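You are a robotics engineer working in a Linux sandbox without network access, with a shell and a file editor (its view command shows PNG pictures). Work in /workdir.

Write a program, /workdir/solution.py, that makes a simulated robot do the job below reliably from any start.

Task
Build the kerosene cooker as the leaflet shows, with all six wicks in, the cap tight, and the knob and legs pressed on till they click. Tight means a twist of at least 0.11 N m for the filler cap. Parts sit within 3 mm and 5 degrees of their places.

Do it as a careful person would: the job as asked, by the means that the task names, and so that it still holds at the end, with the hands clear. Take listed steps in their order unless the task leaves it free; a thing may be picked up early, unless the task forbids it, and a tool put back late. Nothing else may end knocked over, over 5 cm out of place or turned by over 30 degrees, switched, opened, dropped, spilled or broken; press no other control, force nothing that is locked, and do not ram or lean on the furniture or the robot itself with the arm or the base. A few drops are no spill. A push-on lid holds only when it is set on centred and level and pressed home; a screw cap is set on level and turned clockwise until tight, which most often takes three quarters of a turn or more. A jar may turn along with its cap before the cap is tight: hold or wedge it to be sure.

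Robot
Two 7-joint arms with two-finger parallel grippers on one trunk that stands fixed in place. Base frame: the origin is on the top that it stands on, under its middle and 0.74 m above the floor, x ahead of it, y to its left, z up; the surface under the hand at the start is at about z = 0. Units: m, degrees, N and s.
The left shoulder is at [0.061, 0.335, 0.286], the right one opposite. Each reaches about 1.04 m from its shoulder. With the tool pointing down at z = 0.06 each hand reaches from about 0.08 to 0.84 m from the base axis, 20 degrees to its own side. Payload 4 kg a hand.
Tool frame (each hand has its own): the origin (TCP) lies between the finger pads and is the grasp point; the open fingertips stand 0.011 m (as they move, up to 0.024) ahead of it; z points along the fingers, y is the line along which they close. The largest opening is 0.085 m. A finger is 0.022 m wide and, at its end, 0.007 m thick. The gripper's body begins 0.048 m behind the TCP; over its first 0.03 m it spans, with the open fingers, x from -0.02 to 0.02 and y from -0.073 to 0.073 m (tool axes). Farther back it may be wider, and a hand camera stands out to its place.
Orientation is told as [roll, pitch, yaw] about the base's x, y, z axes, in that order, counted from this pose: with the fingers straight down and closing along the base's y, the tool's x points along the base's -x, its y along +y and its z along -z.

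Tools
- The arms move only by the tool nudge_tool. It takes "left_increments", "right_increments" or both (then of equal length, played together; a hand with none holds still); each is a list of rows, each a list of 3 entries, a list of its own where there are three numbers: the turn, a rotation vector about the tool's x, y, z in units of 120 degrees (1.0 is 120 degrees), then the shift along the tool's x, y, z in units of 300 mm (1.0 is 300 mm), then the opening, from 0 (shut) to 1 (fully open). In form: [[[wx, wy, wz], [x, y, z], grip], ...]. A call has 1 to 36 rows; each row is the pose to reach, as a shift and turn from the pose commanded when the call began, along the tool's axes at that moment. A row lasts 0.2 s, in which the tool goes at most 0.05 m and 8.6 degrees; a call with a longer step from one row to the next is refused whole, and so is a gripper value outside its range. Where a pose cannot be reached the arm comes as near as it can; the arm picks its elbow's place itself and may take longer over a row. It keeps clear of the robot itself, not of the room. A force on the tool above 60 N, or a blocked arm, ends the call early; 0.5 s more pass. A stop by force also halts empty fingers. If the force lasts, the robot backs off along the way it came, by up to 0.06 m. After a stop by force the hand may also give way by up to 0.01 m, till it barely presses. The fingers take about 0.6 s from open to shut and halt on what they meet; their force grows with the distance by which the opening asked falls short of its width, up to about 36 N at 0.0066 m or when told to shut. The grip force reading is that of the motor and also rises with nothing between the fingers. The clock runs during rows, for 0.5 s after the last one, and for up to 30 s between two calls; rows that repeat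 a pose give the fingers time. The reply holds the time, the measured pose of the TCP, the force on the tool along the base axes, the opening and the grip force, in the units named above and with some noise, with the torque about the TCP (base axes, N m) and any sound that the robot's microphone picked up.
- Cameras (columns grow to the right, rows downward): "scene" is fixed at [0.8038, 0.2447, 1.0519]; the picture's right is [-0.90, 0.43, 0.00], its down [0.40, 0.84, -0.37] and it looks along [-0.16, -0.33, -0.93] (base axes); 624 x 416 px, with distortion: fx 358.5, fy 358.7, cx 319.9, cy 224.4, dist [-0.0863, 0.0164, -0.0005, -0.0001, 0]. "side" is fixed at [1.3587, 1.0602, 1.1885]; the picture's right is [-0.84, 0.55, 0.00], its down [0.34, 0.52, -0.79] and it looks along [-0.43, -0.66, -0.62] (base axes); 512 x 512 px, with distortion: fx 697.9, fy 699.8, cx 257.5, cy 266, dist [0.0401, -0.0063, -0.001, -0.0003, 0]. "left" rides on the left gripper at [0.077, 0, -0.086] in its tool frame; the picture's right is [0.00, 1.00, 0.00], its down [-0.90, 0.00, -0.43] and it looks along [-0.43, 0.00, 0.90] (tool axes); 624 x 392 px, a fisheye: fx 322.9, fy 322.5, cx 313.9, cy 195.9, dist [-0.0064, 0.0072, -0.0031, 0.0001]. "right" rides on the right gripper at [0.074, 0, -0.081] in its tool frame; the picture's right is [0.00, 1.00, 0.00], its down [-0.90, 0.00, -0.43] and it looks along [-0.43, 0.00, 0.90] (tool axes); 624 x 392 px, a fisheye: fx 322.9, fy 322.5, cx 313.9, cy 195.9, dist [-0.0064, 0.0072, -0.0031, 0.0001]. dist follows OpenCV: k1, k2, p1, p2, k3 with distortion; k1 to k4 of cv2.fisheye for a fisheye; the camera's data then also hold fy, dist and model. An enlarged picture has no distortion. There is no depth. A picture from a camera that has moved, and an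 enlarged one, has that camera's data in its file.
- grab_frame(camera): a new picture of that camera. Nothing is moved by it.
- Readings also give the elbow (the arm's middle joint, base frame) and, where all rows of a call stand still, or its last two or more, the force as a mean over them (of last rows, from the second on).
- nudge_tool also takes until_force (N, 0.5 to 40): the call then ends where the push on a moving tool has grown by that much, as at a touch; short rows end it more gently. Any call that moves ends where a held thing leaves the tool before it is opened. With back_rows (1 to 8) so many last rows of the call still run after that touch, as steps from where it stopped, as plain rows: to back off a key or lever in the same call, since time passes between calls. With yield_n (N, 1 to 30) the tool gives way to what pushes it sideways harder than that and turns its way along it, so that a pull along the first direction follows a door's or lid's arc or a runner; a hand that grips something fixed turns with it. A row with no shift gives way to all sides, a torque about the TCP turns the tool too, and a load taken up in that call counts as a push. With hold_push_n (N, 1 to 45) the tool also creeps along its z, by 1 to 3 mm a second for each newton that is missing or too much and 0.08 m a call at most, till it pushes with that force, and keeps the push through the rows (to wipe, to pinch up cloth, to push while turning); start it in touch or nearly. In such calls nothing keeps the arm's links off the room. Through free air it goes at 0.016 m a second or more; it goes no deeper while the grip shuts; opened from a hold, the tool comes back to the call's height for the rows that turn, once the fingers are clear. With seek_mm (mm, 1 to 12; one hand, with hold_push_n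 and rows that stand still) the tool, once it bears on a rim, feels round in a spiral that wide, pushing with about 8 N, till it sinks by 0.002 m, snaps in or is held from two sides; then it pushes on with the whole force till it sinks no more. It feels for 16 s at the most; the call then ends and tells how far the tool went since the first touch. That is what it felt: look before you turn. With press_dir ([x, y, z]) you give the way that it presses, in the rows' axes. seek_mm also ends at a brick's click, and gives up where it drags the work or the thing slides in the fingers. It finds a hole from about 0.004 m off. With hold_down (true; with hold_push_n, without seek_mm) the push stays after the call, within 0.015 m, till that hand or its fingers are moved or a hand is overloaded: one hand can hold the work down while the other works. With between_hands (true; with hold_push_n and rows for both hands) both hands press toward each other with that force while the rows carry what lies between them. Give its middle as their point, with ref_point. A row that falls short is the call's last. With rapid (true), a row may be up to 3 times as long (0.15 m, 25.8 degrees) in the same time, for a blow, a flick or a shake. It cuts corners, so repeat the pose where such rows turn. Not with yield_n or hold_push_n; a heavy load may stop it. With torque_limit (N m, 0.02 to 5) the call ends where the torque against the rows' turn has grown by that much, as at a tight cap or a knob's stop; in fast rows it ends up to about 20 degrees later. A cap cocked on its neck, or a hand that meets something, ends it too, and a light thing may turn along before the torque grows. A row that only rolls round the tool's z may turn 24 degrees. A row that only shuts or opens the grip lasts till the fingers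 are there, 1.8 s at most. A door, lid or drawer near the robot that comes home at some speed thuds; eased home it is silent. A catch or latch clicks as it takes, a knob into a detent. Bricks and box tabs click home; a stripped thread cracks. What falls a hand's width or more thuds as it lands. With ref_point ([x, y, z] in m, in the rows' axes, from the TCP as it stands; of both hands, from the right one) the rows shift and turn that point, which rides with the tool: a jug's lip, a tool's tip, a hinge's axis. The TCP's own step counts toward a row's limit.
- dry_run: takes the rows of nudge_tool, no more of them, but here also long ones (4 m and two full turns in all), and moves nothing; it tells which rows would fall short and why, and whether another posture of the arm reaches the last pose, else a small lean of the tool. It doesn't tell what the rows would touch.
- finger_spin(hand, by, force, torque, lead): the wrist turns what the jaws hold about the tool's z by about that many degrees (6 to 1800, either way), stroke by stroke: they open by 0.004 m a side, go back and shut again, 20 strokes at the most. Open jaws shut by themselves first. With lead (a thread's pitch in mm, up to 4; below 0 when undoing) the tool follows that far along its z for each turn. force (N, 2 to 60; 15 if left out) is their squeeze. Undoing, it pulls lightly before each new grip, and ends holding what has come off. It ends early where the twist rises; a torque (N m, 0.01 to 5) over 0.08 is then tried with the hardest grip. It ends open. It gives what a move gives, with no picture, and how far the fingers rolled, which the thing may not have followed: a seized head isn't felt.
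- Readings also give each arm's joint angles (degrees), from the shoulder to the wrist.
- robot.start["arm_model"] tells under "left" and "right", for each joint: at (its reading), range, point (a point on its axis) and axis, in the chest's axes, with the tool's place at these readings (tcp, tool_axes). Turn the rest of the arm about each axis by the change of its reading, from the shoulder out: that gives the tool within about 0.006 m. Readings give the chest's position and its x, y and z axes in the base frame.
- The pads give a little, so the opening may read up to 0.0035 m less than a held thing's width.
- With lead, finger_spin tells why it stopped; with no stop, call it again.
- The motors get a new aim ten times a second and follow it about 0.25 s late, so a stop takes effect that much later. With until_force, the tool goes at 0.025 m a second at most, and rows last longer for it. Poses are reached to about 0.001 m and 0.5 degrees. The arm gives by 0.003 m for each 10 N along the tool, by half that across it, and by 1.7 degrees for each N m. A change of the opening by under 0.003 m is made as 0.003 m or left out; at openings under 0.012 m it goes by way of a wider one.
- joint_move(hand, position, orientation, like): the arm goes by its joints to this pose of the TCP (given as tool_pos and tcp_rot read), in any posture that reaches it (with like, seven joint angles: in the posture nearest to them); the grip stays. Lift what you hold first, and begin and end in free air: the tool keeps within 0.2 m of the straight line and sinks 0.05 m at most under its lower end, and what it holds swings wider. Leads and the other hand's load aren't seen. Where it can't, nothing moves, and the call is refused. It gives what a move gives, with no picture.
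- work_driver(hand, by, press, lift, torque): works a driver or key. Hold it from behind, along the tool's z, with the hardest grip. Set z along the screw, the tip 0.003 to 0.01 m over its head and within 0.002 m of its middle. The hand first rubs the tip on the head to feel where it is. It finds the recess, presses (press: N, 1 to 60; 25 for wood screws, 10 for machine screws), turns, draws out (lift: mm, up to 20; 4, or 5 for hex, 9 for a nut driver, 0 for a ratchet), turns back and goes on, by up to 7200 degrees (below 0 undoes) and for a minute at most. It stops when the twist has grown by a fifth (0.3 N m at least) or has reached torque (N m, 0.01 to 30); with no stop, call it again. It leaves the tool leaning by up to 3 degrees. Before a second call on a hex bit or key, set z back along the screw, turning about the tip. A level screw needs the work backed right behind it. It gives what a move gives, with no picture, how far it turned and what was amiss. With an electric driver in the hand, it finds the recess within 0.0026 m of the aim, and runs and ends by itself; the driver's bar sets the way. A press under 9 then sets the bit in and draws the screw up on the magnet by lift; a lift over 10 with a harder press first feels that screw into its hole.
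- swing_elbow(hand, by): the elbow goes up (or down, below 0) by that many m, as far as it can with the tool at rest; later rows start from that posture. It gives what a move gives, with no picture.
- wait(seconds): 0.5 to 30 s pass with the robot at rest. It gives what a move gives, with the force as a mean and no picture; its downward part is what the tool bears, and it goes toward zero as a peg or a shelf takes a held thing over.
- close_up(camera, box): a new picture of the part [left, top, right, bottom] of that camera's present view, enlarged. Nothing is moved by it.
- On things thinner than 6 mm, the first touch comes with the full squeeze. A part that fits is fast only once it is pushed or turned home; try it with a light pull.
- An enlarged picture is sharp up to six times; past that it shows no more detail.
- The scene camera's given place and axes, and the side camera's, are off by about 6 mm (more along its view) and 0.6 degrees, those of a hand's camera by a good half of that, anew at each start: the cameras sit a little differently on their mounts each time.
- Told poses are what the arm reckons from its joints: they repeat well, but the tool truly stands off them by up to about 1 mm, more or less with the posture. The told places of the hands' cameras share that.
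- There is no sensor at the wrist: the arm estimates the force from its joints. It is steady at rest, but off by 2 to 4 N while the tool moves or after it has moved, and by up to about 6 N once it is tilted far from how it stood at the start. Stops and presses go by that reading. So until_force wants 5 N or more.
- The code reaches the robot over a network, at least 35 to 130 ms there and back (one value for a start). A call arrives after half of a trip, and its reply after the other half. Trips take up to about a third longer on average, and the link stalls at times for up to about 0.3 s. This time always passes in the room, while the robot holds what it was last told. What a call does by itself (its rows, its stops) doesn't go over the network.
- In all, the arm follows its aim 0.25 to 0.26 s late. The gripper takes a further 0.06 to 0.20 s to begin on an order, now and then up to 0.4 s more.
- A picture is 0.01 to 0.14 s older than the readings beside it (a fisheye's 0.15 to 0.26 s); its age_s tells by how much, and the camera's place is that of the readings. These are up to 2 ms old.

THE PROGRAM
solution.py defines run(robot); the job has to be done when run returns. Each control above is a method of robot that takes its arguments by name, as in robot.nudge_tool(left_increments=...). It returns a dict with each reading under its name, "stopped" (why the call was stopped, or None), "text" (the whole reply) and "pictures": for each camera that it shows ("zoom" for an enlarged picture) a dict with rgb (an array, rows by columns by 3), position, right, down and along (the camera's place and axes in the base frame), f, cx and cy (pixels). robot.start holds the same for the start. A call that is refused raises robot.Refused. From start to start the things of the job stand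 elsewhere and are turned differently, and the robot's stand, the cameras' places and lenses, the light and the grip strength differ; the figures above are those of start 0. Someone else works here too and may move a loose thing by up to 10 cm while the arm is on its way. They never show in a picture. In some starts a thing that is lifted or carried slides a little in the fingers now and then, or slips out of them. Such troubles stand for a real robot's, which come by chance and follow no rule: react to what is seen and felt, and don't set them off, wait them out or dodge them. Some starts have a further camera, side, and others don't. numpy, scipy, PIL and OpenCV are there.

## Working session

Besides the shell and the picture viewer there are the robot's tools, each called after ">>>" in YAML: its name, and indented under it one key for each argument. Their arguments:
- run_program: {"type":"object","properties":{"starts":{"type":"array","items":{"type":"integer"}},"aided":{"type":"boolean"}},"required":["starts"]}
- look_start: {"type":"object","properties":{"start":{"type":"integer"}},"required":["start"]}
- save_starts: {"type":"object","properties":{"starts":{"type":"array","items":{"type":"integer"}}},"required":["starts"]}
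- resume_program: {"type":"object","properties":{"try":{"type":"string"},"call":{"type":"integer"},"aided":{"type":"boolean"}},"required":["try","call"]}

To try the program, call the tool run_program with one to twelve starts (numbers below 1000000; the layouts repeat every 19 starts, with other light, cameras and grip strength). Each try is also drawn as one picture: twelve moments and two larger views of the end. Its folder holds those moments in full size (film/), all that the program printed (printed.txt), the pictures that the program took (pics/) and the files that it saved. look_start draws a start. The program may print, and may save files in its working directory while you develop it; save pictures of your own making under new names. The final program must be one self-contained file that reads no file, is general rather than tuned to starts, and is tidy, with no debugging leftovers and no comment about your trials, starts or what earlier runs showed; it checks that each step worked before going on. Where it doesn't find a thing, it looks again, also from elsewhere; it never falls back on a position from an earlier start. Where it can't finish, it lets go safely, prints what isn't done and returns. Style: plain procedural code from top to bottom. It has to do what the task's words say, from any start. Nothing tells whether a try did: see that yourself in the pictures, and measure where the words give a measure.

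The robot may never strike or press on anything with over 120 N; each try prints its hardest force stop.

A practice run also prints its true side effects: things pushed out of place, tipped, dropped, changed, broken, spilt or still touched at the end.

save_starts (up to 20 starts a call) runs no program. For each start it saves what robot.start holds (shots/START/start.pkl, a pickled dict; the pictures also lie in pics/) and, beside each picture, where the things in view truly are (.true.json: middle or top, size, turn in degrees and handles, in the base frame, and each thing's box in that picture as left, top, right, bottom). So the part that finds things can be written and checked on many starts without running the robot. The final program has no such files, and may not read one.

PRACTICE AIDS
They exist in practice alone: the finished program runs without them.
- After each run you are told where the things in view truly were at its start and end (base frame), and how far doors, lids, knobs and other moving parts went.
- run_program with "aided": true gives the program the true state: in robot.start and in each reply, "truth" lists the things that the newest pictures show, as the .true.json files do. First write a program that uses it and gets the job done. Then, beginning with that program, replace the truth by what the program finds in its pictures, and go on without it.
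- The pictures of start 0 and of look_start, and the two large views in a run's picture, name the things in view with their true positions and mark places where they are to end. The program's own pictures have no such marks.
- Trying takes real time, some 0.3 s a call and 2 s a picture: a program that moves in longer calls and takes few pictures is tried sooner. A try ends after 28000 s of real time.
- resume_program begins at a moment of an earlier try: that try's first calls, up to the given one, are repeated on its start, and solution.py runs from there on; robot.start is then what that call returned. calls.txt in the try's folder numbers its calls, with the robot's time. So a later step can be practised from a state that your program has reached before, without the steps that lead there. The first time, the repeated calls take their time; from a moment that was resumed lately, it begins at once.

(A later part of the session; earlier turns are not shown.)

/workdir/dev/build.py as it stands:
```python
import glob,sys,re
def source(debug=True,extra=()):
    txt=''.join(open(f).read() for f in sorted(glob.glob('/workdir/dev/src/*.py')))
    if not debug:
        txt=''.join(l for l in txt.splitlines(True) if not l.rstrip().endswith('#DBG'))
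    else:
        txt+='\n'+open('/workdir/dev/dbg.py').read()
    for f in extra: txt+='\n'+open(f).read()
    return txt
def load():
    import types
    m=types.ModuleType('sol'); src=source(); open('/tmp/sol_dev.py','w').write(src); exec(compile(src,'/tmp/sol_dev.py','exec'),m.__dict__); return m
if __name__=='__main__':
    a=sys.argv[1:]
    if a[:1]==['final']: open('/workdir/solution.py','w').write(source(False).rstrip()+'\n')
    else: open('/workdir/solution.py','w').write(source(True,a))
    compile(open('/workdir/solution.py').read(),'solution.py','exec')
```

```bash
cd /workdir/dev; cat src/80_work.py; python3 build.py
```

```text
# ---------------------------------------------------------------- taking and putting down

def lose_sight(name, point):
    S.last_seen[name] = np.array(point)
    S.things.pop(name, None)
    raise Again(f"the {name} is not where it was")


def look_again(hand, name):
    """Measures a thing from just above it, and looks around if it is not as it was."""
    kind, expected = S.things[name]
    middle = middle_of(kind, expected)
    view = photograph(hand, middle, size_of(kind) + 0.015)
    T, share = refit(name, kind, expected, [view])
    if share < 0.55:
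        score, T = settle_on(name, kind, [view], middle, 0.012, 0.0015)
        note("second look", name, share, score, fmt(T))  #DBG
        T, share = refit(name, kind, T, [view], 1.0)
        if score < 0.45 or share < 0.45:
            lose_sight(name, middle)
    T = keep_spin(kind, expected, right_way_round(name, kind, T, [view]))
    note("look", name, share, fmt(T), np.round((T - expected)[:3, 3] / MM, 1))  #DBG
    S.things[name] = (kind, T)
    return T


def check_load(hand):
    held = S.held[hand]
    if width_of(hand) < held.width - 2.5 * MM:
        del S.held[hand]
        print(f"the {held.name} slipped out of the fingers")
        note("dropped", held.name, fmt(tool_pose(hand) @ held.pose))  #DBG
        lose_sight(held.name, middle_of(held.kind, tool_pose(hand) @ held.pose))


def take(name, plan):
    hand, kind, expected = plan.hand, S.things[name][0], plan.start
    S.things[name] = (kind, expected)
    note("take", name, hand, "lean", plan.grip.lean, plan.grip.from_top, "cost", plan.cost)  #DBG
    make_way(hand)
    S.opening[hand] = plan.width
    hover = shifted(plan.pick, UP * HOVER)
    travel(hand, hover)
    if off_pose(hand, hover):
        S.shunned.append(plan.pick)
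        straighten(hand)
        raise Again("the arm did not get there")
    T = look_again(hand, name)
    if np.linalg.norm((T - expected)[:3, 3]) > 0.005 or turn_between(T, expected) > 6:
        raise Again(f"the {name} lies otherwise than planned")
    pick = T @ inverse(expected) @ plan.pick
    S.shunned.append(pick)
    line_to(hand, shifted(pick, UP * min(0.045, SHAPES[kind].height / 2 + 0.012)))
    line_to(hand, pick, 0.004, rest=1, until_force=10)
    if tool_pose(hand)[2, 3] > pick[2, 3] + 0.0025:
        line_to(hand, hover, rest=1)
        raise Again("the fingers met something")
    set_opening(hand, 0)
    note("gripped", width_of(hand) / MM, S.reading[hand + "_finger_force"], np.round((tool_pose(hand) - pick)[:3, 3] / MM, 1))  #DBG
    if not -3.6 * MM < width_of(hand) - plan.grip.thickness < 2.5 * MM or width_of(hand) < 1.2 * MM:
        set_opening(hand, plan.width)
        line_to(hand, hover, rest=1)
        lose_sight(name, middle_of(kind, T))
    in_tool = inverse(tool_pose(hand)) @ T
    in_tool[1, 3] = (inverse(pick) @ T)[1, 3]
    S.held[hand] = SimpleNamespace(name=name, kind=kind, pose=in_tool, width=width_of(hand), grip=plan.grip,
                                   release=plan.grip.release, origin=T)
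    rise(hand, 0.03, 0.008)
    check_load(hand)


def carry(hand, goal):
    """Brings the load to a pose in free air."""
    for _ in range(2):
        tool = goal @ inverse(S.held[hand].pose)
        travel(hand, tool)
        check_load(hand)
        if not off_pose(hand, tool):
            return
    raise Again(f"the arm cannot bring the {S.held[hand].name} to its place")


def measure_load(hand):
    """Finds how the load really sits in the fingers; it may have slid or swung."""
    held = S.held[hand]
    kind, hiding = held.kind, others_than()
    view = photograph(hand, middle_of(kind, tool_pose(hand) @ held.pose), size_of(kind) + 0.008)
    check_load(hand)
    expected, pads = view.tool @ held.pose, view.tool @ pose(UP * 0.015)
    T, share = fit(kind, expected, [view], (0.8, 0.5, 0.4, 0.5, 0.8, 0.5), pads, hiding)
    loose, loose_share = fit(kind, expected, [view], (2.5, 0.5, 3, 1, 5, 1), pads, hiding, coarse=1.6 * MM)
    if max(share, loose_share) < 0.6:
        slides = [shifted(pads @ turn_y(swing) @ inverse(pads) @ expected, -UP * down * MM)
                  for swing in range(-24, 25, 3) for down in range(-6, 16, 2)]
        for _, rough in best_matches(kind, [view], slides, grid((0, 0), 0.003, 0.0015), 0.0015, 3):
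            other = fit(kind, rough, [view], (1.5, 1.5, 1.5, 1, 2, 1), pads, hiding)
            loose, loose_share = max((loose, loose_share), other, key=lambda found: found[1])
    note("load", share, np.round((inverse(view.tool) @ T - held.pose)[:3, 3] / MM, 1), turn_between(T, expected), "loose", loose_share, np.round((inverse(view.tool) @ loose - held.pose)[:3, 3] / MM, 1), turn_between(loose, expected))  #DBG
    if loose_share > share + 0.05:
        T, share = loose, loose_share
    if share > 0.35:
        held.pose = inverse(view.tool) @ keep_spin(kind, expected, T)


def let_go(hand):
    held = S.held.pop(hand)
    S.things[held.name] = (held.kind, tool_pose(hand) @ held.pose)
    set_opening(hand, held.release)
    rise(hand, HOVER, rest=1)


def load_pose(hand):
    return tool_pose(hand) @ S.held[hand].pose


def lower(hand, goal, force, deeper):
    """Lowers the load to a pose, slowly at the end, and stops where it bears on something."""
    tool = goal @ inverse(S.held[hand].pose)
    start, end = tool_pose(hand), shifted(tool, -UP * deeper)
    near = shifted(tool, UP * min(0.024, start[2, 3] - tool[2, 3]))
    reply = play(hand, between(start, near, 0.004) + between(near, end, 0.002) + [end], until_force=force)
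    check_load(hand)
    note("lowered", np.round((load_pose(hand) - goal)[:3, 3] / MM, 1), bool(reply["stopped"]), reply[hand + "_wrist_force"], reply.get("heard", ""))  #DBG


def free_spots(name, near):
    """Level places on the boards and the table with room around them, the handiest first."""
    kind, cloud = S.things[name][0], obstacles([name])
    corners = [apply(T, SHAPES["board"].lines[:, :3]) for other, T in S.things.values() if other == "board"]
    table = cv2.convexHull(np.vstack(corners + list(S.shoulder.values()))[:, :2].astype(np.float32))
    size, spots = size_of(kind), grid(near, 0.44, 0.02) @ np.eye(2, 3)
    inside = np.array([cv2.pointPolygonTest(table, tuple(spot[:2]), True) for spot in spots]) - size
    spots[:, 2] = floor_under(spots, size + 0.008)
    level = (spots[:, 2] == floor_under(spots, -size - 0.008)) & (spots[:, 2] <= BOARD_TOP)
    away = np.linalg.norm(spots[:, :2] - near[:2], axis=1)
    sound = level & ((inside > 0.02) | (away < MM))
    spots, cloud = spots[sound], cloud[cloud[:, 2] > BOARD_TOP + 0.002][::2]
    gaps = np.linalg.norm(spots[:, None, :2] - cloud[:, :2], axis=2)
    room = gaps.min(axis=1) - size
    headroom = (gaps - 0.6 * cloud[:, 2]).min(axis=1)
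    merit = np.minimum(room, 0.06) + 0.5 * np.minimum(headroom, 0.08) - 0.12 * away[sound]
    chosen = []
    for k in np.argsort(-merit):
        if room[k] > 0.012 and all(np.linalg.norm(spots[k] - other) > 0.06 for other in chosen):
            chosen.append(spots[k])
    return chosen[:8]


def put_down(hand, goal):
    held = S.held[hand]
    above = max(lift_needed(goal, box_around(held.kind), obstacles(), 0.0), 0) + 0.02
    carry(hand, shifted(goal, UP * above))
    measure_load(hand)
    goal = keep_spin(held.kind, load_pose(hand), goal)
    line_to(hand, shifted(goal, UP * (above - 0.008)) @ inverse(held.pose), 0.008)
    for _ in range(2):
        lower(hand, goal, 8, 0.3 * MM)
        if (load_pose(hand) - goal)[2, 3] < 0.003:
            break
    let_go(hand)
    S.things[held.name] = (held.kind, goal)


def put_back_loads():
    """Frees the hands by setting what they hold down where it was taken from."""
    for hand, held in list(S.held.items()):
        try:
            put_down(hand, held.origin)
        except (Again, Trouble, S.robot.Refused):
            if hand in S.held:
                line_to(hand, shifted(tool_pose(hand), -UP * load_pose(hand)[2, 3]), until_force=8)
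                let_go(hand)


def set_aside(name, plan_onward):
    """Stands a thing up on a free spot from which it can be taken to its place. One that is upside
    down or hemmed in is first laid on its side, or just moved to where there is room."""
    kind, T = S.things[name]
    form, spots = SHAPES[kind], free_spots(name, middle_of(kind, T))
    upright = [turn_z(a) for a in range(0, 360, 15)]
    on_side = [pose(UP * form.radius) @ turn @ turn_y(side) @ pose(-UP * form.height / 2)
               for turn in upright for side in (90, -90)]
    upside_down = [end_for_end(kind, turn) for turn in upright]
    ladder = [upright] * (form.radius > 0.01) + [on_side] * (kind in CAN_LIE) + [upside_down] * (kind in CAN_FLIP)

    def plan_to(start, stances, spot):
        return plan_move(name, start, [shifted(stance, spot) for stance in stances], GRIPS[kind], 0.04)

    for rung, stances in enumerate(ladder):
        plans = []
        for spot in spots if tilt_of(stances[0]) > tilt_of(T) - 125 else ():
            plan = plan_to(T, stances, spot)
            onward = plan and (plan_to(plan.goal, ladder[rung - 1], spot) if rung else plan_onward(plan.goal))
            if onward:
                plans.append((plan.cost + onward.cost + 0.15 * len(plans), plan))
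            if len(plans) == 3:
                break
        if plans:
            plan = min(plans, key=lambda choice: choice[0])[1]
            note("set aside", name, fmt(plan.goal))  #DBG
            take(name, plan)
            put_down(plan.hand, plan.goal)
            return
    raise Trouble(f"there is no way to grip the {name}")


# ---------------------------------------------------------------- building

def step(name, kind, at, seat, entry):
    """A part goes at (x, y) on the tank, with its foot at the height seat; it engages below entry."""
    return SimpleNamespace(name=name, kind=kind, seat=pose(np.array([*at, seat]) * MM), depth=(entry - seat) * MM)


STEPS = ([step("knob", "knob", SPINDLE, 61, 73), step("cap", "cap", NECK, 57.5, 67)]
         + [step(f"wick {k + 1}", "wick", at, 67, 87) for k, at in enumerate(TUBES)]
         + [step("small sleeve", "small sleeve", (0, 0), 67, 79), step("wide sleeve", "wide sleeve", (0, 0), 61, 67),
            step("spreader", "spreader", (0, 0), 125, 132), step("shield", "shield", (0, 0), 55, 61)]
         + [step(f"leg {k + 1}", "leg", at, 55, 71) for k, at in enumerate(SOCKETS)]
         + [step("ring", "ring", (0, 0), 163, 176)])
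LEFT_TO_GO = {"knob": 0.0075, "cap": 0.0062, "leg": 0.009, "wick": 0.012, "small sleeve": 0.006, "ring": 0.006}


def seat_of(job):
    return S.things["tank"][1] @ job.seat


def move_tank(T):
    """Notes the tank's new pose, and with it that of all that is on it."""
    change = pose(T[:3, 3]) @ turn_z(heading(T[:3, 0])) @ inverse(S.things["tank"][1])
    for name in ["tank"] + S.done:
        S.things[name] = (S.things[name][0], change @ S.things[name][1])


def measure_place(hand, job):
    """Measures the tank afresh around a part's place. Returns how far that place has moved."""
    held, tank, seat = S.held.get(hand), S.things["tank"][1], seat_of(job)
    point = apply(tank, (*job.seat[:2, 3] * 0.7, 0.065))
    view = photograph(hand, point, 0.075 if SHAPES[job.kind].radius < 0.015 and job.kind != "leg" else 0.11)
    hiding = others_than("tank") + ([(held.kind, view.tool @ held.pose)] if held else [])
    T, share = fit("tank", tank, [view], (1.5, 1.5, 0.4, 0.05, 0.05, 0.5), pose(point), hiding, coarse=1.2 * MM)
    note("tank", share, fmt(T), np.round((T - tank)[:3, 3] / MM, 1))  #DBG
    if share < 0.5:
        T = find_tank(hand)
    move_tank(T)
    return np.linalg.norm((seat_of(job) - seat)[:3, 3])


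def find_tank(hand):
    """Looks for the tank from higher up, where it has been moved."""
    tank, held = S.things["tank"][1], S.held.get(hand)
    view = look_at(hand, apply(tank, UP * 0.06), 0.2, 0.36, off_axis=-8 if held else 12)
    rough = best_matches("tank", [view], [pose(turn=tank[:3, :3]) @ turn_z(a) for a in range(-45, 46, 3)],
                         grid(tank[:2, 3], 0.12, 0.003), 0.003)[0][1]
    T, share = fit("tank", rough, [view], (4, 4, 0.4, 0.05, 0.05, 3), coarse=1.6 * MM)
    note("find tank", share, fmt(T))  #DBG
    return T if share > 0.3 else tank


def hover_height(job):
    return lift_needed(seat_of(job), box_around(job.kind), obstacles([job.name]), 0.0) + 0.018


def plan_mount(job, T):
    grips = [grip for grip in GRIPS[job.kind] if grip.from_top
             and abs(grip.lean) <= {"cap": 0, "knob": 30}.get(job.kind, 61)]
    seat = seat_of(job)
    return plan_move(job.name, T, [seat @ spin for spin in spins_of(job.kind)], grips, hover_height(job),
                     seat[:3, 3] + UP * (job.depth + 0.002) if job.kind == "leg" else None)


def feel_in(hand, job, goal):
    """Lets the load bear lightly on its place and feel round until it sinks in."""
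    line_to(hand, shifted(goal, UP * (job.depth + 0.003)) @ inverse(S.held[hand].pose), 0.003, rest=1)
    tool = tool_pose(hand)
    reply = play(hand, [tool] * 2, hold_push_n=5, seek_mm=4, press_dir=(-tool[2, :3]).tolist())
    check_load(hand)
    note("felt", np.round((load_pose(hand) - goal)[:3, 3] / MM, 1), reply["stopped"], reply.get(f"the {hand} tool went since the first touch"), reply.get("heard", ""))  #DBG


def insert(hand, job, goal):
    """Brings the load over its place, measures both and lowers it in. The knob and the cap fit so
    closely that they are felt in, as is any other part that lands on a rim."""
    held, above = S.held[hand], hover_height(job)
    in_tank = keep_spin(job.kind, inverse(S.things["tank"][1]) @ goal, job.seat)
    for attempt in range(4):
        for _ in range(3):
            hover = shifted(S.things["tank"][1] @ in_tank, UP * above)
            carry(hand, hover)
            if measure_place(hand, job) < 0.008 and not off_pose(hand, hover @ inverse(held.pose)):
                break
        measure_load(hand)
        goal = S.things["tank"][1] @ in_tank
        line_to(hand, shifted(goal, UP * (above - 0.009)) @ inverse(held.pose), 0.006)
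        if job.kind in ("knob", "cap") or attempt % 2:
            if above > job.depth + 0.02:
                lower(hand, shifted(goal, UP * (job.depth + 0.006)), 10, 0)
            feel_in(hand, job, goal)
        else:
            lower(hand, goal, 10, 1.5 * MM)
        off = (load_pose(hand) - goal)[:3, 3]
        if off[2] < LEFT_TO_GO.get(job.kind, 0.0035) and np.linalg.norm(off[:2]) < 0.007:
            return
        rise(hand, above - off[2], 0.006, rest=1)
    raise Again(f"the {job.name} does not go into its place")


def press_home(hand, job):
    """Presses a knob or leg down in the grip; it may slide in the fingers before it clicks."""
    end = shifted(tool_pose(hand), -UP * ((load_pose(hand) - seat_of(job))[2, 3] + 0.006))
    reply = line_to(hand, end, 0.001, rest=2, until_force=22)
    note("press", np.round((load_pose(hand) - seat_of(job))[:3, 3] / MM, 1), bool(reply["stopped"]), reply[hand + "_wrist_force"], reply.get("heard", ""))  #DBG


def push_on(job):
    """Presses a knob or leg down with the shut fingertips. Returns the hand that did it."""
    top = seat_of(job) @ pose(UP * SHAPES[job.kind].height)
    cloud, choices = obstacles([job.name]), []
    for hand in HANDS:
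        for lean in (0, 15, -15, 28, -28):
            tips = pose((0, 3.5 * MM * (job.kind == "leg"), 0)) @ turn_y(lean) @ DOWN @ pose(
                (9.5 * MM * -np.sign(lean), 0, -finger_tip(0)))
            tools = [top @ spin @ tips for spin in spins_of(job.kind)]
            choices += [(cost + abs(lean) / 8 + np.abs(joints - joints_of(hand)).max() / 200, hand, T)
                        for cost, T, joints in usable(hand, tools, 0, cloud, 0.03)]
    if not choices:
        raise Trouble(f"no hand can press the {job.name}")
    _, hand, T = min(choices, key=lambda choice: choice[0])
    make_way(hand)
    S.opening[hand] = 0
    travel(hand, shifted(T, UP * 0.03))
    line_to(hand, shifted(T, UP * 0.012))
    clicks = S.clicks
    for force in (25, 38):
        reply = line_to(hand, shifted(T, -UP * 0.014), 0.0015, rest=2, until_force=force)
        note("push", np.round((tool_pose(hand) - T)[:3, 3] / MM, 1), bool(reply["stopped"]), reply[hand + "_wrist_force"], reply.get("heard", ""))  #DBG
        if S.clicks > clicks:
            break
    line_to(hand, shifted(T, UP * 0.03))
    S.opening[hand] = 0.04
    rise(hand, 0.025, rest=2)
    return hand


def measure_seated(hand, job):
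    """Looks at a part in its place. Returns its pose there and how clearly it shows."""
    kind = job.kind
    seat = keep_spin(kind, S.things[job.name][1], seat_of(job))
    view = photograph(hand, middle_of(kind, seat), size_of(kind) + 0.02)
    slack = (0.25, 0.25, 2, 0.5, 0.5, 1) if SHAPES[kind].radius < 0.015 else (0.6, 0.6, 2, 1, 1, 1)
    T, share = max((fit(kind, shifted(seat, UP * up), [view], slack, seat, others_than(job.name), coarse=1.2 * MM)
                    for up in (0, job.depth / 2)), key=lambda found: found[1])
    note("seat", job.name, share, np.round((T - seat)[:3, 3] / MM, 1), tilt_of(T))  #DBG
    return T, share


def square_up(hand, job):
    """Takes the cap anew on its neck, with the tool upright and right over it."""
    held = S.held[hand]
    cap = keep_spin("cap", load_pose(hand), pose(load_pose(hand)[:3, 3]))
    tool = keep_spin("cap", tool_pose(hand), cap @ held.grip.tool)
    if off_pose(hand, tool) or np.linalg.norm((tool_pose(hand) - tool)[:2, 3]) > 0.002:
        set_opening(hand, held.release + 0.004)
        line_to(hand, shifted(tool, UP * 0.006), 0.004)
        line_to(hand, tool, 0.002, rest=1)
        set_opening(hand, 0)
        held.pose = inverse(tool_pose(hand)) @ cap


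def screw_on(hand, job):
    """Turns the cap till the wrist feels it tight. One that binds long before the thread's end sits
    askew, and is undone to be set on anew."""
    square_up(hand, job)
    turned = 0
    for _ in range(8):
        reply = command("finger_spin", hand=hand, by=max(800 - turned, 150), torque=0.2, lead=2.0)
        rolled = abs(reply.get("fingers rolled", 0))
        turned, tight = turned + rolled, "twist" in str(reply["stopped"]) and rolled < 15
        note("spin", reply["stopped"], turned, reply.get("heard", ""), np.round((load_pose(hand) - seat_of(job))[:3, 3] / MM, 1))  #DBG
        if tight or turned > 1500:
            break
    if tight and turned > 560:
        S.held[hand].release = width_of(hand)
        return
    command("finger_spin", hand=hand, by=-min(turned + 180, 900), force=40, lead=-2.0)
    set_opening(hand, 0)
    line_to(hand, shifted(tool_pose(hand), UP * 0.02), 0.002, until_force=6)
    raise Again("the cap did not screw on")


def check_seat(hand, job):
    """Looks whether a part sits in its place, from a second side if in doubt; otherwise notes where it is."""
    seat, slim = seat_of(job), SHAPES[job.kind].radius < 0.015
    for second in (False, True):
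        if second:
            aside = polar(0.1, heading(tool_pose(hand)[:3, 0]) + 90)
            travel(hand, look_pose(hand, middle_of(job.kind, seat), size_of(job.kind) + 0.2, aside=aside))
            measure_place(hand, job)
        T, share = measure_seated(hand, job)
        off = (T - seat_of(job))[:3, 3]
        if share > 0.35 and tilt_of(T) < (5 if slim else 2.5) and off[2] < (0.004 if slim else 0.0028):
            S.things[job.name] = (job.kind, keep_spin(job.kind, T, seat_of(job)))
            return
    if share < 0.35:
        lose_sight(job.name, middle_of(job.kind, seat))
    S.things[job.name] = (job.kind, T)
    raise Again(f"the {job.name} does not sit right")


def mount(job):
    if job.name not in S.things:
        find(job.name, job.kind)
    plan = plan_mount(job, S.things[job.name][1])
    if plan is None and examine(job.name, job.kind, middle_of(*S.things[job.name])):
        plan = plan_mount(job, S.things[job.name][1])
    if plan is None:
        set_aside(job.name, lambda T: plan_mount(job, T))
        raise Again(f"the {job.name} has been set down for a new grip")
    hand = plan.hand
    take(job.name, plan)
    clicks = S.clicks
    insert(hand, job, plan.goal)
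    if job.kind == "cap":
        screw_on(hand, job)
    if job.kind in ("knob", "leg") and S.clicks == clicks:
        press_home(hand, job)
    let_go(hand)
    if job.kind in ("knob", "leg") and S.clicks == clicks:
        hand = push_on(job)
    measure_seated(hand, job) if job.kind in ("knob", "leg", "cap") else 0  #DBG
    if job.kind == "cap" or job.kind in ("knob", "leg") and S.clicks > clicks:
        S.things[job.name] = (job.kind, seat_of(job))
    else:
        check_seat(hand, job)
    if job.kind in ("knob", "leg") and S.clicks == clicks:
        print(f"the {job.name} is in its place, but was not heard to click")
    S.done.append(job.name)
    S.shunned.clear()


def complete(job):
    for _ in range(10):
        try:
            return mount(job)
        except (Again, S.robot.Refused) as reason:
            print(reason)
            note("again:", reason)  #DBG
            put_back_loads()
    raise Trouble(f"the {job.name} could not be fitted")


def survey():
    """Finds all the things, starting from the scene camera's view or else from that of a hand."""
    for camera in ("scene",) + HANDS:
        try:
            find_layout(camera)
            views = []
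            for hand, row, kinds in (("right", "leg", ("shield", "wide sleeve", "small sleeve", "spreader", "cap")),
                                     ("left", "wick", ("ring", "knob"))):
                calibrate(hand, yaw_known=hand == "left")
                views += survey_views(hand, S.things[hand + " board"][1][:3, 3])
                survey_board(hand, views[-2:], row, kinds)
            rough = S.things["leaflet"][1]
            T, share = fit("leaflet", rough, views, (10, 10, 0.1, 0.1, 0.1, 1.5), pose(rough[:3, 3]), coarse=5 * MM)
            note("leaflet", share, fmt(inverse(rough) @ T))  #DBG
            S.things["leaflet"] = ("leaflet", T if share > 0.4 else rough)
            return
        except (Again, Trouble) as reason:
            if S.bumps > 2:
                raise
            print(reason)
    raise Trouble("the work was not found")


def run(robot):
    set_up(robot)
    try:
        survey()
        for job in STEPS:
            complete(job)
        print("the cooker is built")
    except (Again, Trouble, robot.Refused) as reason:
        print(f"stopped: {reason}; not done:", ", ".join(job.name for job in STEPS if job.name not in S.done))
        note("stopped:", reason)  #DBG
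        put_back_loads()
    for hand in HANDS:
        try:
            go_home(hand)
        except (Again, Trouble, robot.Refused) as reason:
            print(reason)
    note("end", len(S.done))  #DBG
```

>>> run_program:
  starts: [1,3,6,7,8,10,12,14]
  aided: true

```text
start 1: the program ran to its end; ended at 633 s after 289 calls; force stops 0; side effects: none; picture: runs/019_start1/film.png
truly, at the start (base frame, m): cooker tank middle [0.54, 0.027, 0.044], turned 139.0 degrees; wick middle [0.458, 0.263, 0.029], turned 144.0 degrees; wick middle [0.426, 0.286, 0.029], turned 144.0 degrees; wick middle [0.393, 0.31, 0.029], turned 144.0 degrees; wick middle [0.361, 0.333, 0.029], turned 144.0 degrees; wick middle [0.328, 0.357, 0.029], turned 144.0 degrees; wick middle [0.296, 0.38, 0.029], turned 144.0 degrees; small flame sleeve middle [0.865, -0.166, 0.042], turned 29.0 degrees; wide flame sleeve middle [0.625, -0.158, 0.047], turned 112.0 degrees; heat shield middle [0.8, -0.294, 0.059], turned 123.0 degrees; flame spreader middle [0.819, -0.088, 0.02], turned 8.0 degrees; pan ring middle [0.303, 0.185, 0.023], turned 144.0 degrees; filler cap middle [0.684, -0.047, 0.018], turned 51.0 degrees; wick knob middle [0.119, 0.182, 0.018], turned -124.0 degrees; cooker leg middle [0.68, -0.338, 0.07], turned 135.0 degrees; cooker leg middle [0.631, -0.288, 0.07], turned 135.0 degrees
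truly, at the end (base frame, m): cooker tank middle [0.54, 0.027, 0.044], turned 138.0 degrees; wick middle [0.572, 0.038, 0.087], turned 177.0 degrees; wick middle [0.566, 0.004, 0.087], turned 177.0 degrees; wick middle [0.534, -0.007, 0.087], turned 177.0 degrees; wick middle [0.507, 0.016, 0.087], turned 133.0 degrees; wick middle [0.515, 0.049, 0.087], turned 102.0 degrees; wick middle [0.547, 0.06, 0.087], turned 102.0 degrees; small flame sleeve middle [0.541, 0.027, 0.1], turned 73.0 degrees; wide flame sleeve middle [0.54, 0.026, 0.099], turned 143.0 degrees; heat shield middle [0.541, 0.028, 0.105], turned 144.0 degrees; flame spreader middle [0.54, 0.027, 0.138], turned 60.0 degrees; pan ring middle [0.534, 0.021, 0.177], turned 138.0 degrees; filler cap middle [0.596, 0.089, 0.066], turned 75.0 degrees; wick knob middle [0.457, 0.044, 0.07], turned -178.0 degrees; cooker leg middle [0.623, 0.009, 0.116], turned 123.0 degrees; cooker leg middle [0.484, -0.037, 0.116], turned -177.0 degrees
the cooker is built

start 3: the program ran to its end; ended at 743 s after 314 calls; force stops 0; side effects: none; picture: runs/019_start3/film.png
truly, at the start (base frame, m): cooker tank middle [0.528, -0.078, 0.044], turned 92.0 degrees; wick middle [0.695, 0.144, 0.029], turned 87.0 degrees; wick middle [0.697, 0.184, 0.029], turned 87.0 degrees; wick middle [0.699, 0.224, 0.029], turned 87.0 degrees; wick middle [0.701, 0.264, 0.029], turned 87.0 degrees; wick middle [0.703, 0.304, 0.029], turned 87.0 degrees; wick middle [0.705, 0.344, 0.029], turned 87.0 degrees; small flame sleeve middle [0.66, -0.417, 0.042], turned 12.0 degrees; wide flame sleeve middle [0.552, -0.268, 0.047], turned 90.0 degrees; heat shield middle [0.546, -0.416, 0.059], turned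 90.0 degrees; flame spreader middle [0.701, -0.332, 0.022], turned -77.0 degrees; pan ring middle [0.565, 0.197, 0.023], turned 113.0 degrees; filler cap middle [0.7, -0.263, 0.018], turned -111.0 degrees; wick knob middle [0.669, 0.368, 0.018], turned -150.0 degrees; cooker leg middle [0.446, -0.419, 0.07], turned 90.0 degrees; cooker leg middle [0.446, -0.349, 0.07], turned 90.0 degrees
truly, at the end (base frame, m): cooker tank middle [0.527, -0.081, 0.044], turned 91.0 degrees; wick middle [0.558, -0.098, 0.087], turned 74.0 degrees; wick middle [0.528, -0.115, 0.087], turned 73.0 degrees; wick middle [0.498, -0.099, 0.087], turned 74.0 degrees; wick middle [0.498, -0.064, 0.087], turned 73.0 degrees; wick middle [0.527, -0.047, 0.087], turned 73.0 degrees; wick middle [0.557, -0.064, 0.087], turned 77.0 degrees; small flame sleeve middle [0.527, -0.081, 0.1], turned 66.0 degrees; wide flame sleeve middle [0.528, -0.081, 0.099], turned 110.0 degrees; heat shield middle [0.528, -0.081, 0.105], turned 151.0 degrees; flame spreader middle [0.527, -0.08, 0.138], turned -46.0 degrees; pan ring middle [0.565, 0.197, 0.023], turned 113.0 degrees; filler cap middle [0.611, -0.079, 0.066], turned -68.0 degrees; wick knob middle [0.484, -0.008, 0.07], turned 148.0 degrees; cooker leg middle [0.494, -0.316, 0.015], turned 155.0 degrees; cooker leg middle [0.443, -0.082, 0.116], turned 151.0 degrees
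the small sleeve slipped out of the fingers
the small sleeve is not where it was
the leg 3 slipped out of the fingers
the leg 3 is not where it was
stopped: the leg 3 is nowhere to be seen; not done: leg 3, ring

start 6: the program ran to its end; ended at 714 s after 330 calls; force stops 0; side effects: none; picture: runs/019_start6/film.png
truly, at the start (base frame, m): cooker tank middle [0.512, 0.012, 0.044], turned 92.0 degrees; wick middle [0.625, 0.18, 0.029], turned 90.0 degrees; wick middle [0.625, 0.22, 0.029], turned 90.0 degrees; wick middle [0.625, 0.26, 0.029], turned 90.0 degrees; wick middle [0.625, 0.3, 0.029], turned 90.0 degrees; wick middle [0.625, 0.34, 0.029], turned 90.0 degrees; wick middle [0.625, 0.38, 0.029], turned 90.0 degrees; small flame sleeve middle [0.666, -0.388, 0.042], turned 107.0 degrees; wide flame sleeve middle [0.479, -0.193, 0.047], turned -9.0 degrees; heat shield middle [0.504, -0.364, 0.059], turned 91.0 degrees; flame spreader middle [0.64, -0.297, 0.022], turned 77.0 degrees; pan ring middle [0.413, 0.363, 0.023], turned -79.0 degrees; filler cap middle [0.604, -0.41, 0.018], turned 70.0 degrees; wick knob middle [0.537, 0.444, 0.012], turned 4.0 degrees; cooker leg middle [0.404, -0.369, 0.07], turned 91.0 degrees; cooker leg middle [0.402, -0.299, 0.07], turned 91.0 degrees
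truly, at the end (base frame, m): cooker tank middle [0.455, -0.008, 0.044], turned 93.0 degrees; wick middle [0.483, 0.01, 0.087], turned 78.0 degrees; wick middle [0.453, 0.025, 0.087], turned 78.0 degrees; wick middle [0.425, 0.007, 0.087], turned 78.0 degrees; wick middle [0.427, -0.027, 0.087], turned 63.0 degrees; wick middle [0.457, -0.042, 0.087], turned 79.0 degrees; wick middle [0.486, -0.023, 0.087], turned 80.0 degrees; small flame sleeve middle [0.455, -0.009, 0.1], turned 157.0 degrees; wide flame sleeve middle [0.455, -0.008, 0.099], turned -8.0 degrees; heat shield middle [0.455, -0.008, 0.105], turned 166.0 degrees; flame spreader middle [0.455, -0.008, 0.138], turned 111.0 degrees; pan ring middle [0.459, -0.015, 0.177], turned -147.0 degrees; filler cap middle [0.538, -0.003, 0.066], turned 75.0 degrees; wick knob middle [0.408, 0.063, 0.07], turned -137.0 degrees; cooker leg middle [0.493, 0.068, 0.116], turned 148.0 degrees; cooker leg middle [0.37, -0.013, 0.116], turned 170.0 degrees
the tank does not show clearly
the knob lies otherwise than planned
the knob has been set down for a new grip
the wick 4 slipped out of the fingers
the wick 4 is not where it was
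the cooker is built

start 7: the program ran to its end; ended at 671 s after 295 calls; force stops 0; side effects: none; picture: runs/019_start7/film.png
truly, at the start (base frame, m): cooker tank middle [0.53, -0.06, 0.044], turned 90.0 degrees; wick middle [0.711, 0.146, 0.029], turned 92.0 degrees; wick middle [0.709, 0.186, 0.029], turned 92.0 degrees; wick middle [0.708, 0.226, 0.029], turned 92.0 degrees; wick middle [0.706, 0.266, 0.029], turned 92.0 degrees; wick middle [0.705, 0.306, 0.029], turned 92.0 degrees; wick middle [0.703, 0.346, 0.029], turned 92.0 degrees; small flame sleeve middle [0.695, -0.504, 0.037], turned 59.0 degrees; wide flame sleeve middle [0.567, -0.233, 0.047], turned -92.0 degrees; heat shield middle [0.514, -0.39, 0.059], turned -168.0 degrees; flame spreader middle [0.658, -0.346, 0.022], turned -98.0 degrees; pan ring middle [0.588, 0.175, 0.023], turned -101.0 degrees; filler cap middle [0.686, -0.235, 0.018], turned -149.0 degrees; wick knob middle [0.635, 0.35, 0.018], turned -168.0 degrees; cooker leg middle [0.425, -0.423, 0.07], turned 90.0 degrees; cooker leg middle [0.425, -0.353, 0.07], turned 90.0 degrees
truly, at the end (base frame, m): cooker tank middle [0.528, -0.059, 0.044], turned 90.0 degrees; wick middle [0.557, -0.042, 0.087], turned 78.0 degrees; wick middle [0.528, -0.025, 0.087], turned 78.0 degrees; wick middle [0.499, -0.043, 0.087], turned 77.0 degrees; wick middle [0.499, -0.077, 0.087], turned 77.0 degrees; wick middle [0.528, -0.093, 0.087], turned 78.0 degrees; wick middle [0.557, -0.075, 0.087], turned 93.0 degrees; small flame sleeve middle [0.527, -0.06, 0.1], turned 111.0 degrees; wide flame sleeve middle [0.528, -0.059, 0.099], turned -94.0 degrees; heat shield middle [0.527, -0.059, 0.105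], turned -108.0 degrees; flame spreader middle [0.528, -0.059, 0.138], turned -85.0 degrees; pan ring middle [0.533, -0.068, 0.177], turned -150.0 degrees; filler cap middle [0.612, -0.058, 0.066], turned -115.0 degrees; wick knob middle [0.485, 0.014, 0.07], turned 153.0 degrees; cooker leg middle [0.57, 0.015, 0.116], turned 125.0 degrees; cooker leg middle [0.443, -0.06, 0.116], turned 165.0 degrees
the knob slipped out of the fingers
the knob is not where it was
the cooker is built

start 8: the program ran to its end; ended at 628 s after 285 calls; force stops 0; side effects: none; picture: runs/019_start8/film.png
truly, at the start (base frame, m): cooker tank middle [0.537, 0.039, 0.044], turned 90.0 degrees; wick middle [0.676, 0.22, 0.029], turned 83.0 degrees; wick middle [0.681, 0.26, 0.029], turned 83.0 degrees; wick middle [0.686, 0.299, 0.029], turned 83.0 degrees; wick middle [0.691, 0.339, 0.029], turned 83.0 degrees; wick middle [0.695, 0.379, 0.029], turned 83.0 degrees; wick middle [0.7, 0.418, 0.029], turned 83.0 degrees; small flame sleeve middle [0.703, -0.351, 0.042], turned -104.0 degrees; wide flame sleeve middle [0.55, -0.217, 0.047], turned 91.0 degrees; heat shield middle [0.54, -0.379, 0.059], turned -167.0 degrees; flame spreader middle [0.704, -0.254, 0.022], turned 34.0 degrees; pan ring middle [0.538, 0.289, 0.023], turned 53.0 degrees; filler cap middle [0.71, -0.166, 0.018], turned -165.0 degrees; wick knob middle [0.458, 0.479, 0.018], turned -146.0 degrees; cooker leg middle [0.449, -0.345, 0.07], turned 91.0 degrees; cooker leg middle [0.448, -0.275, 0.07], turned 91.0 degrees
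truly, at the end (base frame, m): cooker tank middle [0.536, 0.039, 0.044], turned 91.0 degrees; wick middle [0.566, 0.057, 0.087], turned 69.0 degrees; wick middle [0.536, 0.073, 0.087], turned 69.0 degrees; wick middle [0.507, 0.056, 0.087], turned 69.0 degrees; wick middle [0.506, 0.022, 0.087], turned 68.0 degrees; wick middle [0.536, 0.006, 0.087], turned 68.0 degrees; wick middle [0.566, 0.023, 0.087], turned 69.0 degrees; small flame sleeve middle [0.536, 0.038, 0.1], turned -90.0 degrees; wide flame sleeve middle [0.536, 0.04, 0.099], turned 111.0 degrees; heat shield middle [0.536, 0.039, 0.105], turned -96.0 degrees; flame spreader middle [0.537, 0.039, 0.138], turned 50.0 degrees; pan ring middle [0.526, 0.039, 0.177], turned 90.0 degrees; filler cap middle [0.62, 0.04, 0.066], turned 178.0 degrees; wick knob middle [0.493, 0.113, 0.07], turned -175.0 degrees; cooker leg middle [0.578, 0.113, 0.116], turned 77.0 degrees; cooker leg middle [0.451, 0.039, 0.116], turned 166.0 degrees
the cooker is built

start 10: the program ran to its end; ended at 430 s after 140 calls; force stops 0; side effects: none; picture: runs/019_start10/film.png
truly, at the start (base frame, m): cooker tank middle [0.552, 0.049, 0.044], turned -8.0 degrees; wick middle [0.625, 0.23, 0.029], turned 90.0 degrees; wick middle [0.625, 0.27, 0.029], turned 90.0 degrees; wick middle [0.625, 0.31, 0.029], turned 90.0 degrees; wick middle [0.625, 0.35, 0.029], turned 90.0 degrees; wick middle [0.625, 0.39, 0.029], turned 90.0 degrees; wick middle [0.625, 0.43, 0.029], turned 90.0 degrees; small flame sleeve middle [0.603, -0.368, 0.042], turned 82.0 degrees; wide flame sleeve middle [0.512, -0.178, 0.047], turned 82.0 degrees; heat shield middle [0.485, -0.324, 0.059], turned 82.0 degrees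; flame spreader middle [0.61, -0.293, 0.022], turned -176.0 degrees; pan ring middle [0.498, 0.46, 0.023], turned -161.0 degrees; filler cap middle [0.658, -0.191, 0.018], turned -137.0 degrees; wick knob middle [0.684, 0.387, 0.011], turned 88.0 degrees; cooker leg middle [0.386, -0.312, 0.07], turned 82.0 degrees; cooker leg middle [0.396, -0.243, 0.07], turned 82.0 degrees
truly, at the end (base frame, m): cooker tank middle [0.552, 0.049, 0.044], turned -8.0 degrees; wick middle [0.625, 0.23, 0.029], turned 90.0 degrees; wick middle [0.625, 0.27, 0.029], turned 90.0 degrees; wick middle [0.625, 0.31, 0.029], turned 90.0 degrees; wick middle [0.625, 0.35, 0.029], turned 90.0 degrees; wick middle [0.625, 0.39, 0.029], turned 90.0 degrees; wick middle [0.625, 0.43, 0.029], turned 90.0 degrees; small flame sleeve middle [0.603, -0.368, 0.042], turned 82.0 degrees; wide flame sleeve middle [0.512, -0.178, 0.047], turned 82.0 degrees; heat shield middle [0.485, -0.324, 0.059], turned 82.0 degrees; flame spreader middle [0.61, -0.293, 0.022], turned -176.0 degrees; pan ring middle [0.498, 0.46, 0.023], turned -161.0 degrees; filler cap middle [0.658, -0.191, 0.018], turned -137.0 degrees; wick knob middle [0.504, 0.286, 0.021], turned 91.0 degrees; cooker leg middle [0.386, -0.312, 0.07], turned 82.0 degrees; cooker leg middle [0.396, -0.243, 0.07], turned 82.0 degrees
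the knob has been set down for a new grip
the knob lies otherwise than planned
the knob lies otherwise than planned
the knob lies otherwise than planned
the knob lies otherwise than planned
the knob lies otherwise than planned
the knob lies otherwise than planned
the knob lies otherwise than planned
the knob lies otherwise than planned
the knob lies otherwise than planned
stopped: the knob could not be fitted; not done: knob, cap, wick 1, wick 2, wick 3, wick 4, wick 5, wick 6, small sleeve, wide sleeve, spreader, shield, leg 1, leg 2, leg 3, ring

start 12: the program ran to its end; ended at 622 s after 293 calls; force stops 0; side effects: none; picture: runs/019_start12/film.png
truly, at the start (base frame, m): cooker tank middle [0.502, -0.024, 0.044], turned 92.0 degrees; wick middle [0.649, 0.193, 0.029], turned 91.0 degrees; wick middle [0.648, 0.233, 0.029], turned 91.0 degrees; wick middle [0.647, 0.273, 0.029], turned 91.0 degrees; wick middle [0.646, 0.313, 0.029], turned 91.0 degrees; wick middle [0.645, 0.353, 0.029], turned 91.0 degrees; wick middle [0.644, 0.393, 0.029], turned 91.0 degrees; small flame sleeve middle [0.616, -0.331, 0.042], turned 162.0 degrees; wide flame sleeve middle [0.494, -0.213, 0.047], turned 91.0 degrees; heat shield middle [0.599, -0.447, 0.057], turned 90.0 degrees; flame spreader middle [0.615, -0.238, 0.022], turned 126.0 degrees; pan ring middle [0.489, 0.231, 0.023], turned 118.0 degrees; filler cap middle [0.392, -0.18, 0.018], turned -40.0 degrees; wick knob middle [0.58, 0.428, 0.018], turned -15.0 degrees; cooker leg middle [0.39, -0.365, 0.07], turned 91.0 degrees; cooker leg middle [0.389, -0.295, 0.07], turned 91.0 degrees
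truly, at the end (base frame, m): cooker tank middle [0.502, -0.023, 0.044], turned 92.0 degrees; wick middle [0.532, -0.04, 0.087], turned 78.0 degrees; wick middle [0.503, -0.058, 0.087], turned 49.0 degrees; wick middle [0.474, -0.041, 0.087], turned 48.0 degrees; wick middle [0.471, -0.007, 0.087], turned 49.0 degrees; wick middle [0.501, 0.011, 0.087], turned 63.0 degrees; wick middle [0.531, -0.006, 0.087], turned 48.0 degrees; small flame sleeve middle [0.502, -0.023, 0.1], turned -146.0 degrees; wide flame sleeve middle [0.503, -0.023, 0.099], turned 116.0 degrees; heat shield middle [0.503, -0.023, 0.105], turned 168.0 degrees; flame spreader middle [0.502, -0.023, 0.138], turned 164.0 degrees; pan ring middle [0.494, -0.024, 0.177], turned 92.0 degrees; filler cap middle [0.586, -0.021, 0.066], turned -10.0 degrees; wick knob middle [0.457, 0.049, 0.07], turned -93.0 degrees; cooker leg middle [0.547, -0.096, 0.116], turned 63.0 degrees; cooker leg middle [0.417, -0.026, 0.116], turned 153.0 degrees
the cooker is built

start 14: the program ran to its end; ended at 671 s after 313 calls; force stops 0; side effects: none; picture: runs/019_start14/film.png
truly, at the start (base frame, m): cooker tank middle [0.487, -0.022, 0.044], turned -179.0 degrees; wick middle [0.637, 0.203, 0.029], turned 97.0 degrees; wick middle [0.632, 0.243, 0.029], turned 97.0 degrees; wick middle [0.626, 0.283, 0.029], turned 97.0 degrees; wick middle [0.621, 0.322, 0.029], turned 97.0 degrees; wick middle [0.616, 0.362, 0.029], turned 97.0 degrees; wick middle [0.611, 0.402, 0.029], turned 97.0 degrees; small flame sleeve middle [0.612, -0.422, 0.042], turned -87.0 degrees; wide flame sleeve middle [0.521, -0.245, 0.047], turned -158.0 degrees; heat shield middle [0.505, -0.388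, 0.059], turned 94.0 degrees; flame spreader middle [0.641, -0.304, 0.022], turned -6.0 degrees; pan ring middle [0.457, 0.254, 0.023], turned 92.0 degrees; filler cap middle [0.383, -0.213, 0.018], turned -63.0 degrees; wick knob middle [0.67, 0.408, 0.012], turned -87.0 degrees; cooker leg middle [0.406, -0.397, 0.07], turned 94.0 degrees; cooker leg middle [0.401, -0.328, 0.07], turned 94.0 degrees
truly, at the end (base frame, m): cooker tank middle [0.485, -0.021, 0.044], turned -179.0 degrees; wick middle [0.503, 0.008, 0.087], turned 52.0 degrees; wick middle [0.52, -0.022, 0.087], turned 52.0 degrees; wick middle [0.502, -0.05, 0.087], turned 38.0 degrees; wick middle [0.469, -0.052, 0.087], turned 23.0 degrees; wick middle [0.451, -0.022, 0.087], turned 23.0 degrees; wick middle [0.469, 0.008, 0.087], turned 23.0 degrees; small flame sleeve middle [0.485, -0.022, 0.1], turned -33.0 degrees; wide flame sleeve middle [0.485, -0.021, 0.099], turned -142.0 degrees; heat shield middle [0.486, -0.021, 0.105], turned 171.0 degrees; flame spreader middle [0.485, -0.021, 0.138], turned 56.0 degrees; pan ring middle [0.478, -0.017, 0.177], turned 60.0 degrees; filler cap middle [0.484, 0.063, 0.066], turned -75.0 degrees; wick knob middle [0.412, -0.065, 0.07], turned 3.0 degrees; cooker leg middle [0.558, 0.022, 0.116], turned 111.0 degrees; cooker leg middle [0.486, -0.106, 0.116], turned 35.0 degrees
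the knob has been set down for a new grip
the knob has been set down for a new grip
the cooker is built
```

```bash
cd /workdir/runs/019_start10; cut -c1-220 notes.txt | sed -n 1,60p
```

```text
[5 t15 r24 v0] layout 0.309 1.417 0.597
[7 t23 r42 v1] tank [0.65, 0.53, 0.64, 0.54, 0.72, 0.54] [552.0 48.7 -1.9] tilt 0.2 hd 14 yaw -98.2
[9 t28 r49 v2] tank [0.77] [552.3 49.4 -1.9] tilt 0.4 hd -38 yaw -98.1
[11 t32 r58 v3] tank [0.8] [552.5 49.0 -2.0] tilt 0.2 hd -94 yaw -98.2
[13 t36 r65 v4] tank [0.77] [553.0 48.3 -2.0] tilt 0.4 hd -148 yaw -98.2
[13 t36 r65 v4] calibration right [-1.05  0.36 -1.78 -0.09  0.29 -0.07 -0.14 -0.51 -0.14  0.12] [[-0.1, 0.1, 0.06, 0.06, 0.08, -0.05], [0.12, -0.1, -0.09, -0.02, 0.09, 0.05], [-0.15, 0.02, 0.0, -0.02, -0.02, 0.01], [0.13
[17 t43 r78 v6] leg 0.425 0.605 [-119.0 -1.9 9.1] tilt 0.1 hd -151 yaw -0.1
[17 t43 r79 v6] shield 0.972 [485.5 -323.6 8.8] tilt 0.1 hd -114 yaw 0.0
[17 t43 r79 v6] wide sleeve 0.807 [512.4 -178.6 9.0] tilt 0.0 hd -151 yaw -0.0
[17 t43 r89 v6] small sleeve 0.811 [603.1 -368.5 9.0] tilt 0.0 hd -96 yaw 0.0
[17 t43 r92 v6] spreader 0.729 [610.5 -293.5 9.0] tilt 0.0 hd -26 yaw 0.0
[17 t43 r97 v6] cap 0.945 [658.5 -191.6 9.0] tilt 0.0 hd 135 yaw -0.1
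[20 t62 r119 v7] tank [0.7] [553.0 54.3 -4.3] tilt 0.2 hd -159 yaw -97.8
[22 t65 r125 v8] tank [0.72] [557.9 52.9 -2.8] tilt 0.2 hd -178 yaw -97.8
[24 t69 r132 v9] tank [0.74] [558.8 47.4 -4.4] tilt 0.2 hd 171 yaw -97.8
[26 t73 r139 v10] tank [0.75] [553.6 43.9 -4.8] tilt 0.3 hd -146 yaw -97.7
[26 t73 r139 v10] calibration left [ 2.73  4.76 -3.41 -0.06 -0.01  0.31 -5.01 -0.83 -0.15 -0.34] [[-0.12, 0.17, 0.09, 0.17, 0.02, -0.05], [0.15, -0.17, 0.3, 0.15, 0.05, -0.0], [-0.19, -0.02, -0.07, 0.14, 0.01, 0.02], [0.
[31 t81 r155 v12] wick 0.506 0.632 [113.4 -3.5 9.0] tilt 0.0 hd -59 yaw -0.1
[31 t81 r158 v12] ring 0.72 [496.5 469.9 9.0] tilt 0.2 hd -78 yaw 108.7
[31 t81 r163 v12] knob 0.682 [676.0 387.6 11.5] tilt 90.0 hd -5 yaw -4.4
[31 t81 r164 v12] leaflet 0.869 [8.0 1.3 0.0] tilt 0.0 hd 59 yaw -0.7
[35 t96 r185 v14] examine knob 0.663 0.599 [675.0 387.8 11.6] tilt 89.8 hd -2 yaw -2.5
[35 t96 r185 v14] bore knob 0 0.681
[35 t96 r186 v14] set aside knob [495.0 287.4 20.5] tilt 90.0 hd -0 yaw 180.0
[35 t96 r186 v14] take knob left lean 90 True cost 2.671
[37 t101 r194 v15] bore knob 1 0.047
[37 t101 r194 v15] look knob 0.706 [675.6 388.2 11.5] tilt 89.8 hd -2 yaw 177.5 [ 0.6  0.3 -0.1]
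[40 t107 r201 v15] gripped 22.4 30.8 [-0.1 -0.3 -0.1]
[43 t111 r214 v16] load 0.756 [-0.7 -0.6  0.3] 0.805 loose 0.76 [-0.8 -0.6  0.4] 0.856
[45 t115 r221 v16] lowered [-0.2 -0.6  0.2] False [0.0, -1.7, 0.6] 
[47 t118 r226 v16] again: the knob has been set down for a new grip
[51 t126 r241 v18] examine knob 0.57 0.552 [494.8 286.1 20.5] tilt 89.8 hd 1 yaw 0.6
[51 t126 r241 v18] bore knob 0 0.451
[51 t126 r242 v18] set aside knob [503.8 286.2 9.0] tilt 0.0 hd -95 yaw -75.0
[51 t126 r242 v18] take knob right lean 50 True cost 2.857
[55 t141 r264 v19] bore knob 1 0.608
[55 t141 r264 v19] look knob 0.579 [493.8 286.2 20.7] tilt 89.7 hd 1 yaw 90.6 [-19.   -0.1   0.1]
[55 t141 r264 v19] again: the knob lies otherwise than planned
[61 t159 r289 v21] examine knob 0.572 0.563 [494.7 286.5 20.6] tilt 89.8 hd 1 yaw 0.7
[61 t159 r289 v21] bore knob 0 0.406
[61 t159 r290 v21] set aside knob [503.7 286.6 9.0] tilt 0.0 hd -95 yaw -75.0
[61 t159 r290 v21] take knob right lean 50 True cost 2.872
[65 t173 r310 v22] bore knob 1 0.633
[65 t173 r310 v22] look knob 0.58 [493.3 286.0 20.7] tilt 89.7 hd 0 yaw 90.8 [-19.3  -0.7  -0. ]
[65 t173 r310 v22] again: the knob lies otherwise than planned
[71 t191 r336 v24] examine knob 0.556 0.558 [494.9 286.0 20.6] tilt 89.7 hd 1 yaw 0.6
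[71 t191 r336 v24] bore knob 0 0.414
[71 t191 r337 v24] set aside knob [503.9 286.1 9.0] tilt 0.0 hd -95 yaw -75.0
[71 t191 r337 v24] take knob right lean 50 True cost 2.898
[75 t206 r358 v25] bore knob 1 0.62
[75 t206 r358 v25] look knob 0.586 [493.5 286.0 20.6] tilt 89.6 hd 0 yaw 90.7 [-19.4  -0.2  -0. ]
[75 t206 r358 v25] again: the knob lies otherwise than planned
[81 t224 r387 v27] examine knob 0.562 0.562 [495.0 286.0 20.5] tilt 89.7 hd 1 yaw 0.6
[81 t224 r387 v27] bore knob 0 0.411
[81 t224 r389 v27] set aside knob [504.0 286.1 9.0] tilt 0.0 hd -95 yaw -75.0
[81 t224 r389 v27] take knob right lean 50 True cost 2.919
[86 t242 r413 v28] bore knob 1 0.623
[86 t242 r413 v28] look knob 0.578 [493.7 286.1 20.6] tilt 89.6 hd 0 yaw 91.0 [-19.3  -0.1   0. ]
[86 t242 r413 v28] again: the knob lies otherwise than planned
[92 t260 r442 v30] examine knob 0.582 0.557 [494.5 286.1 20.6] tilt 89.8 hd 1 yaw 0.7
```

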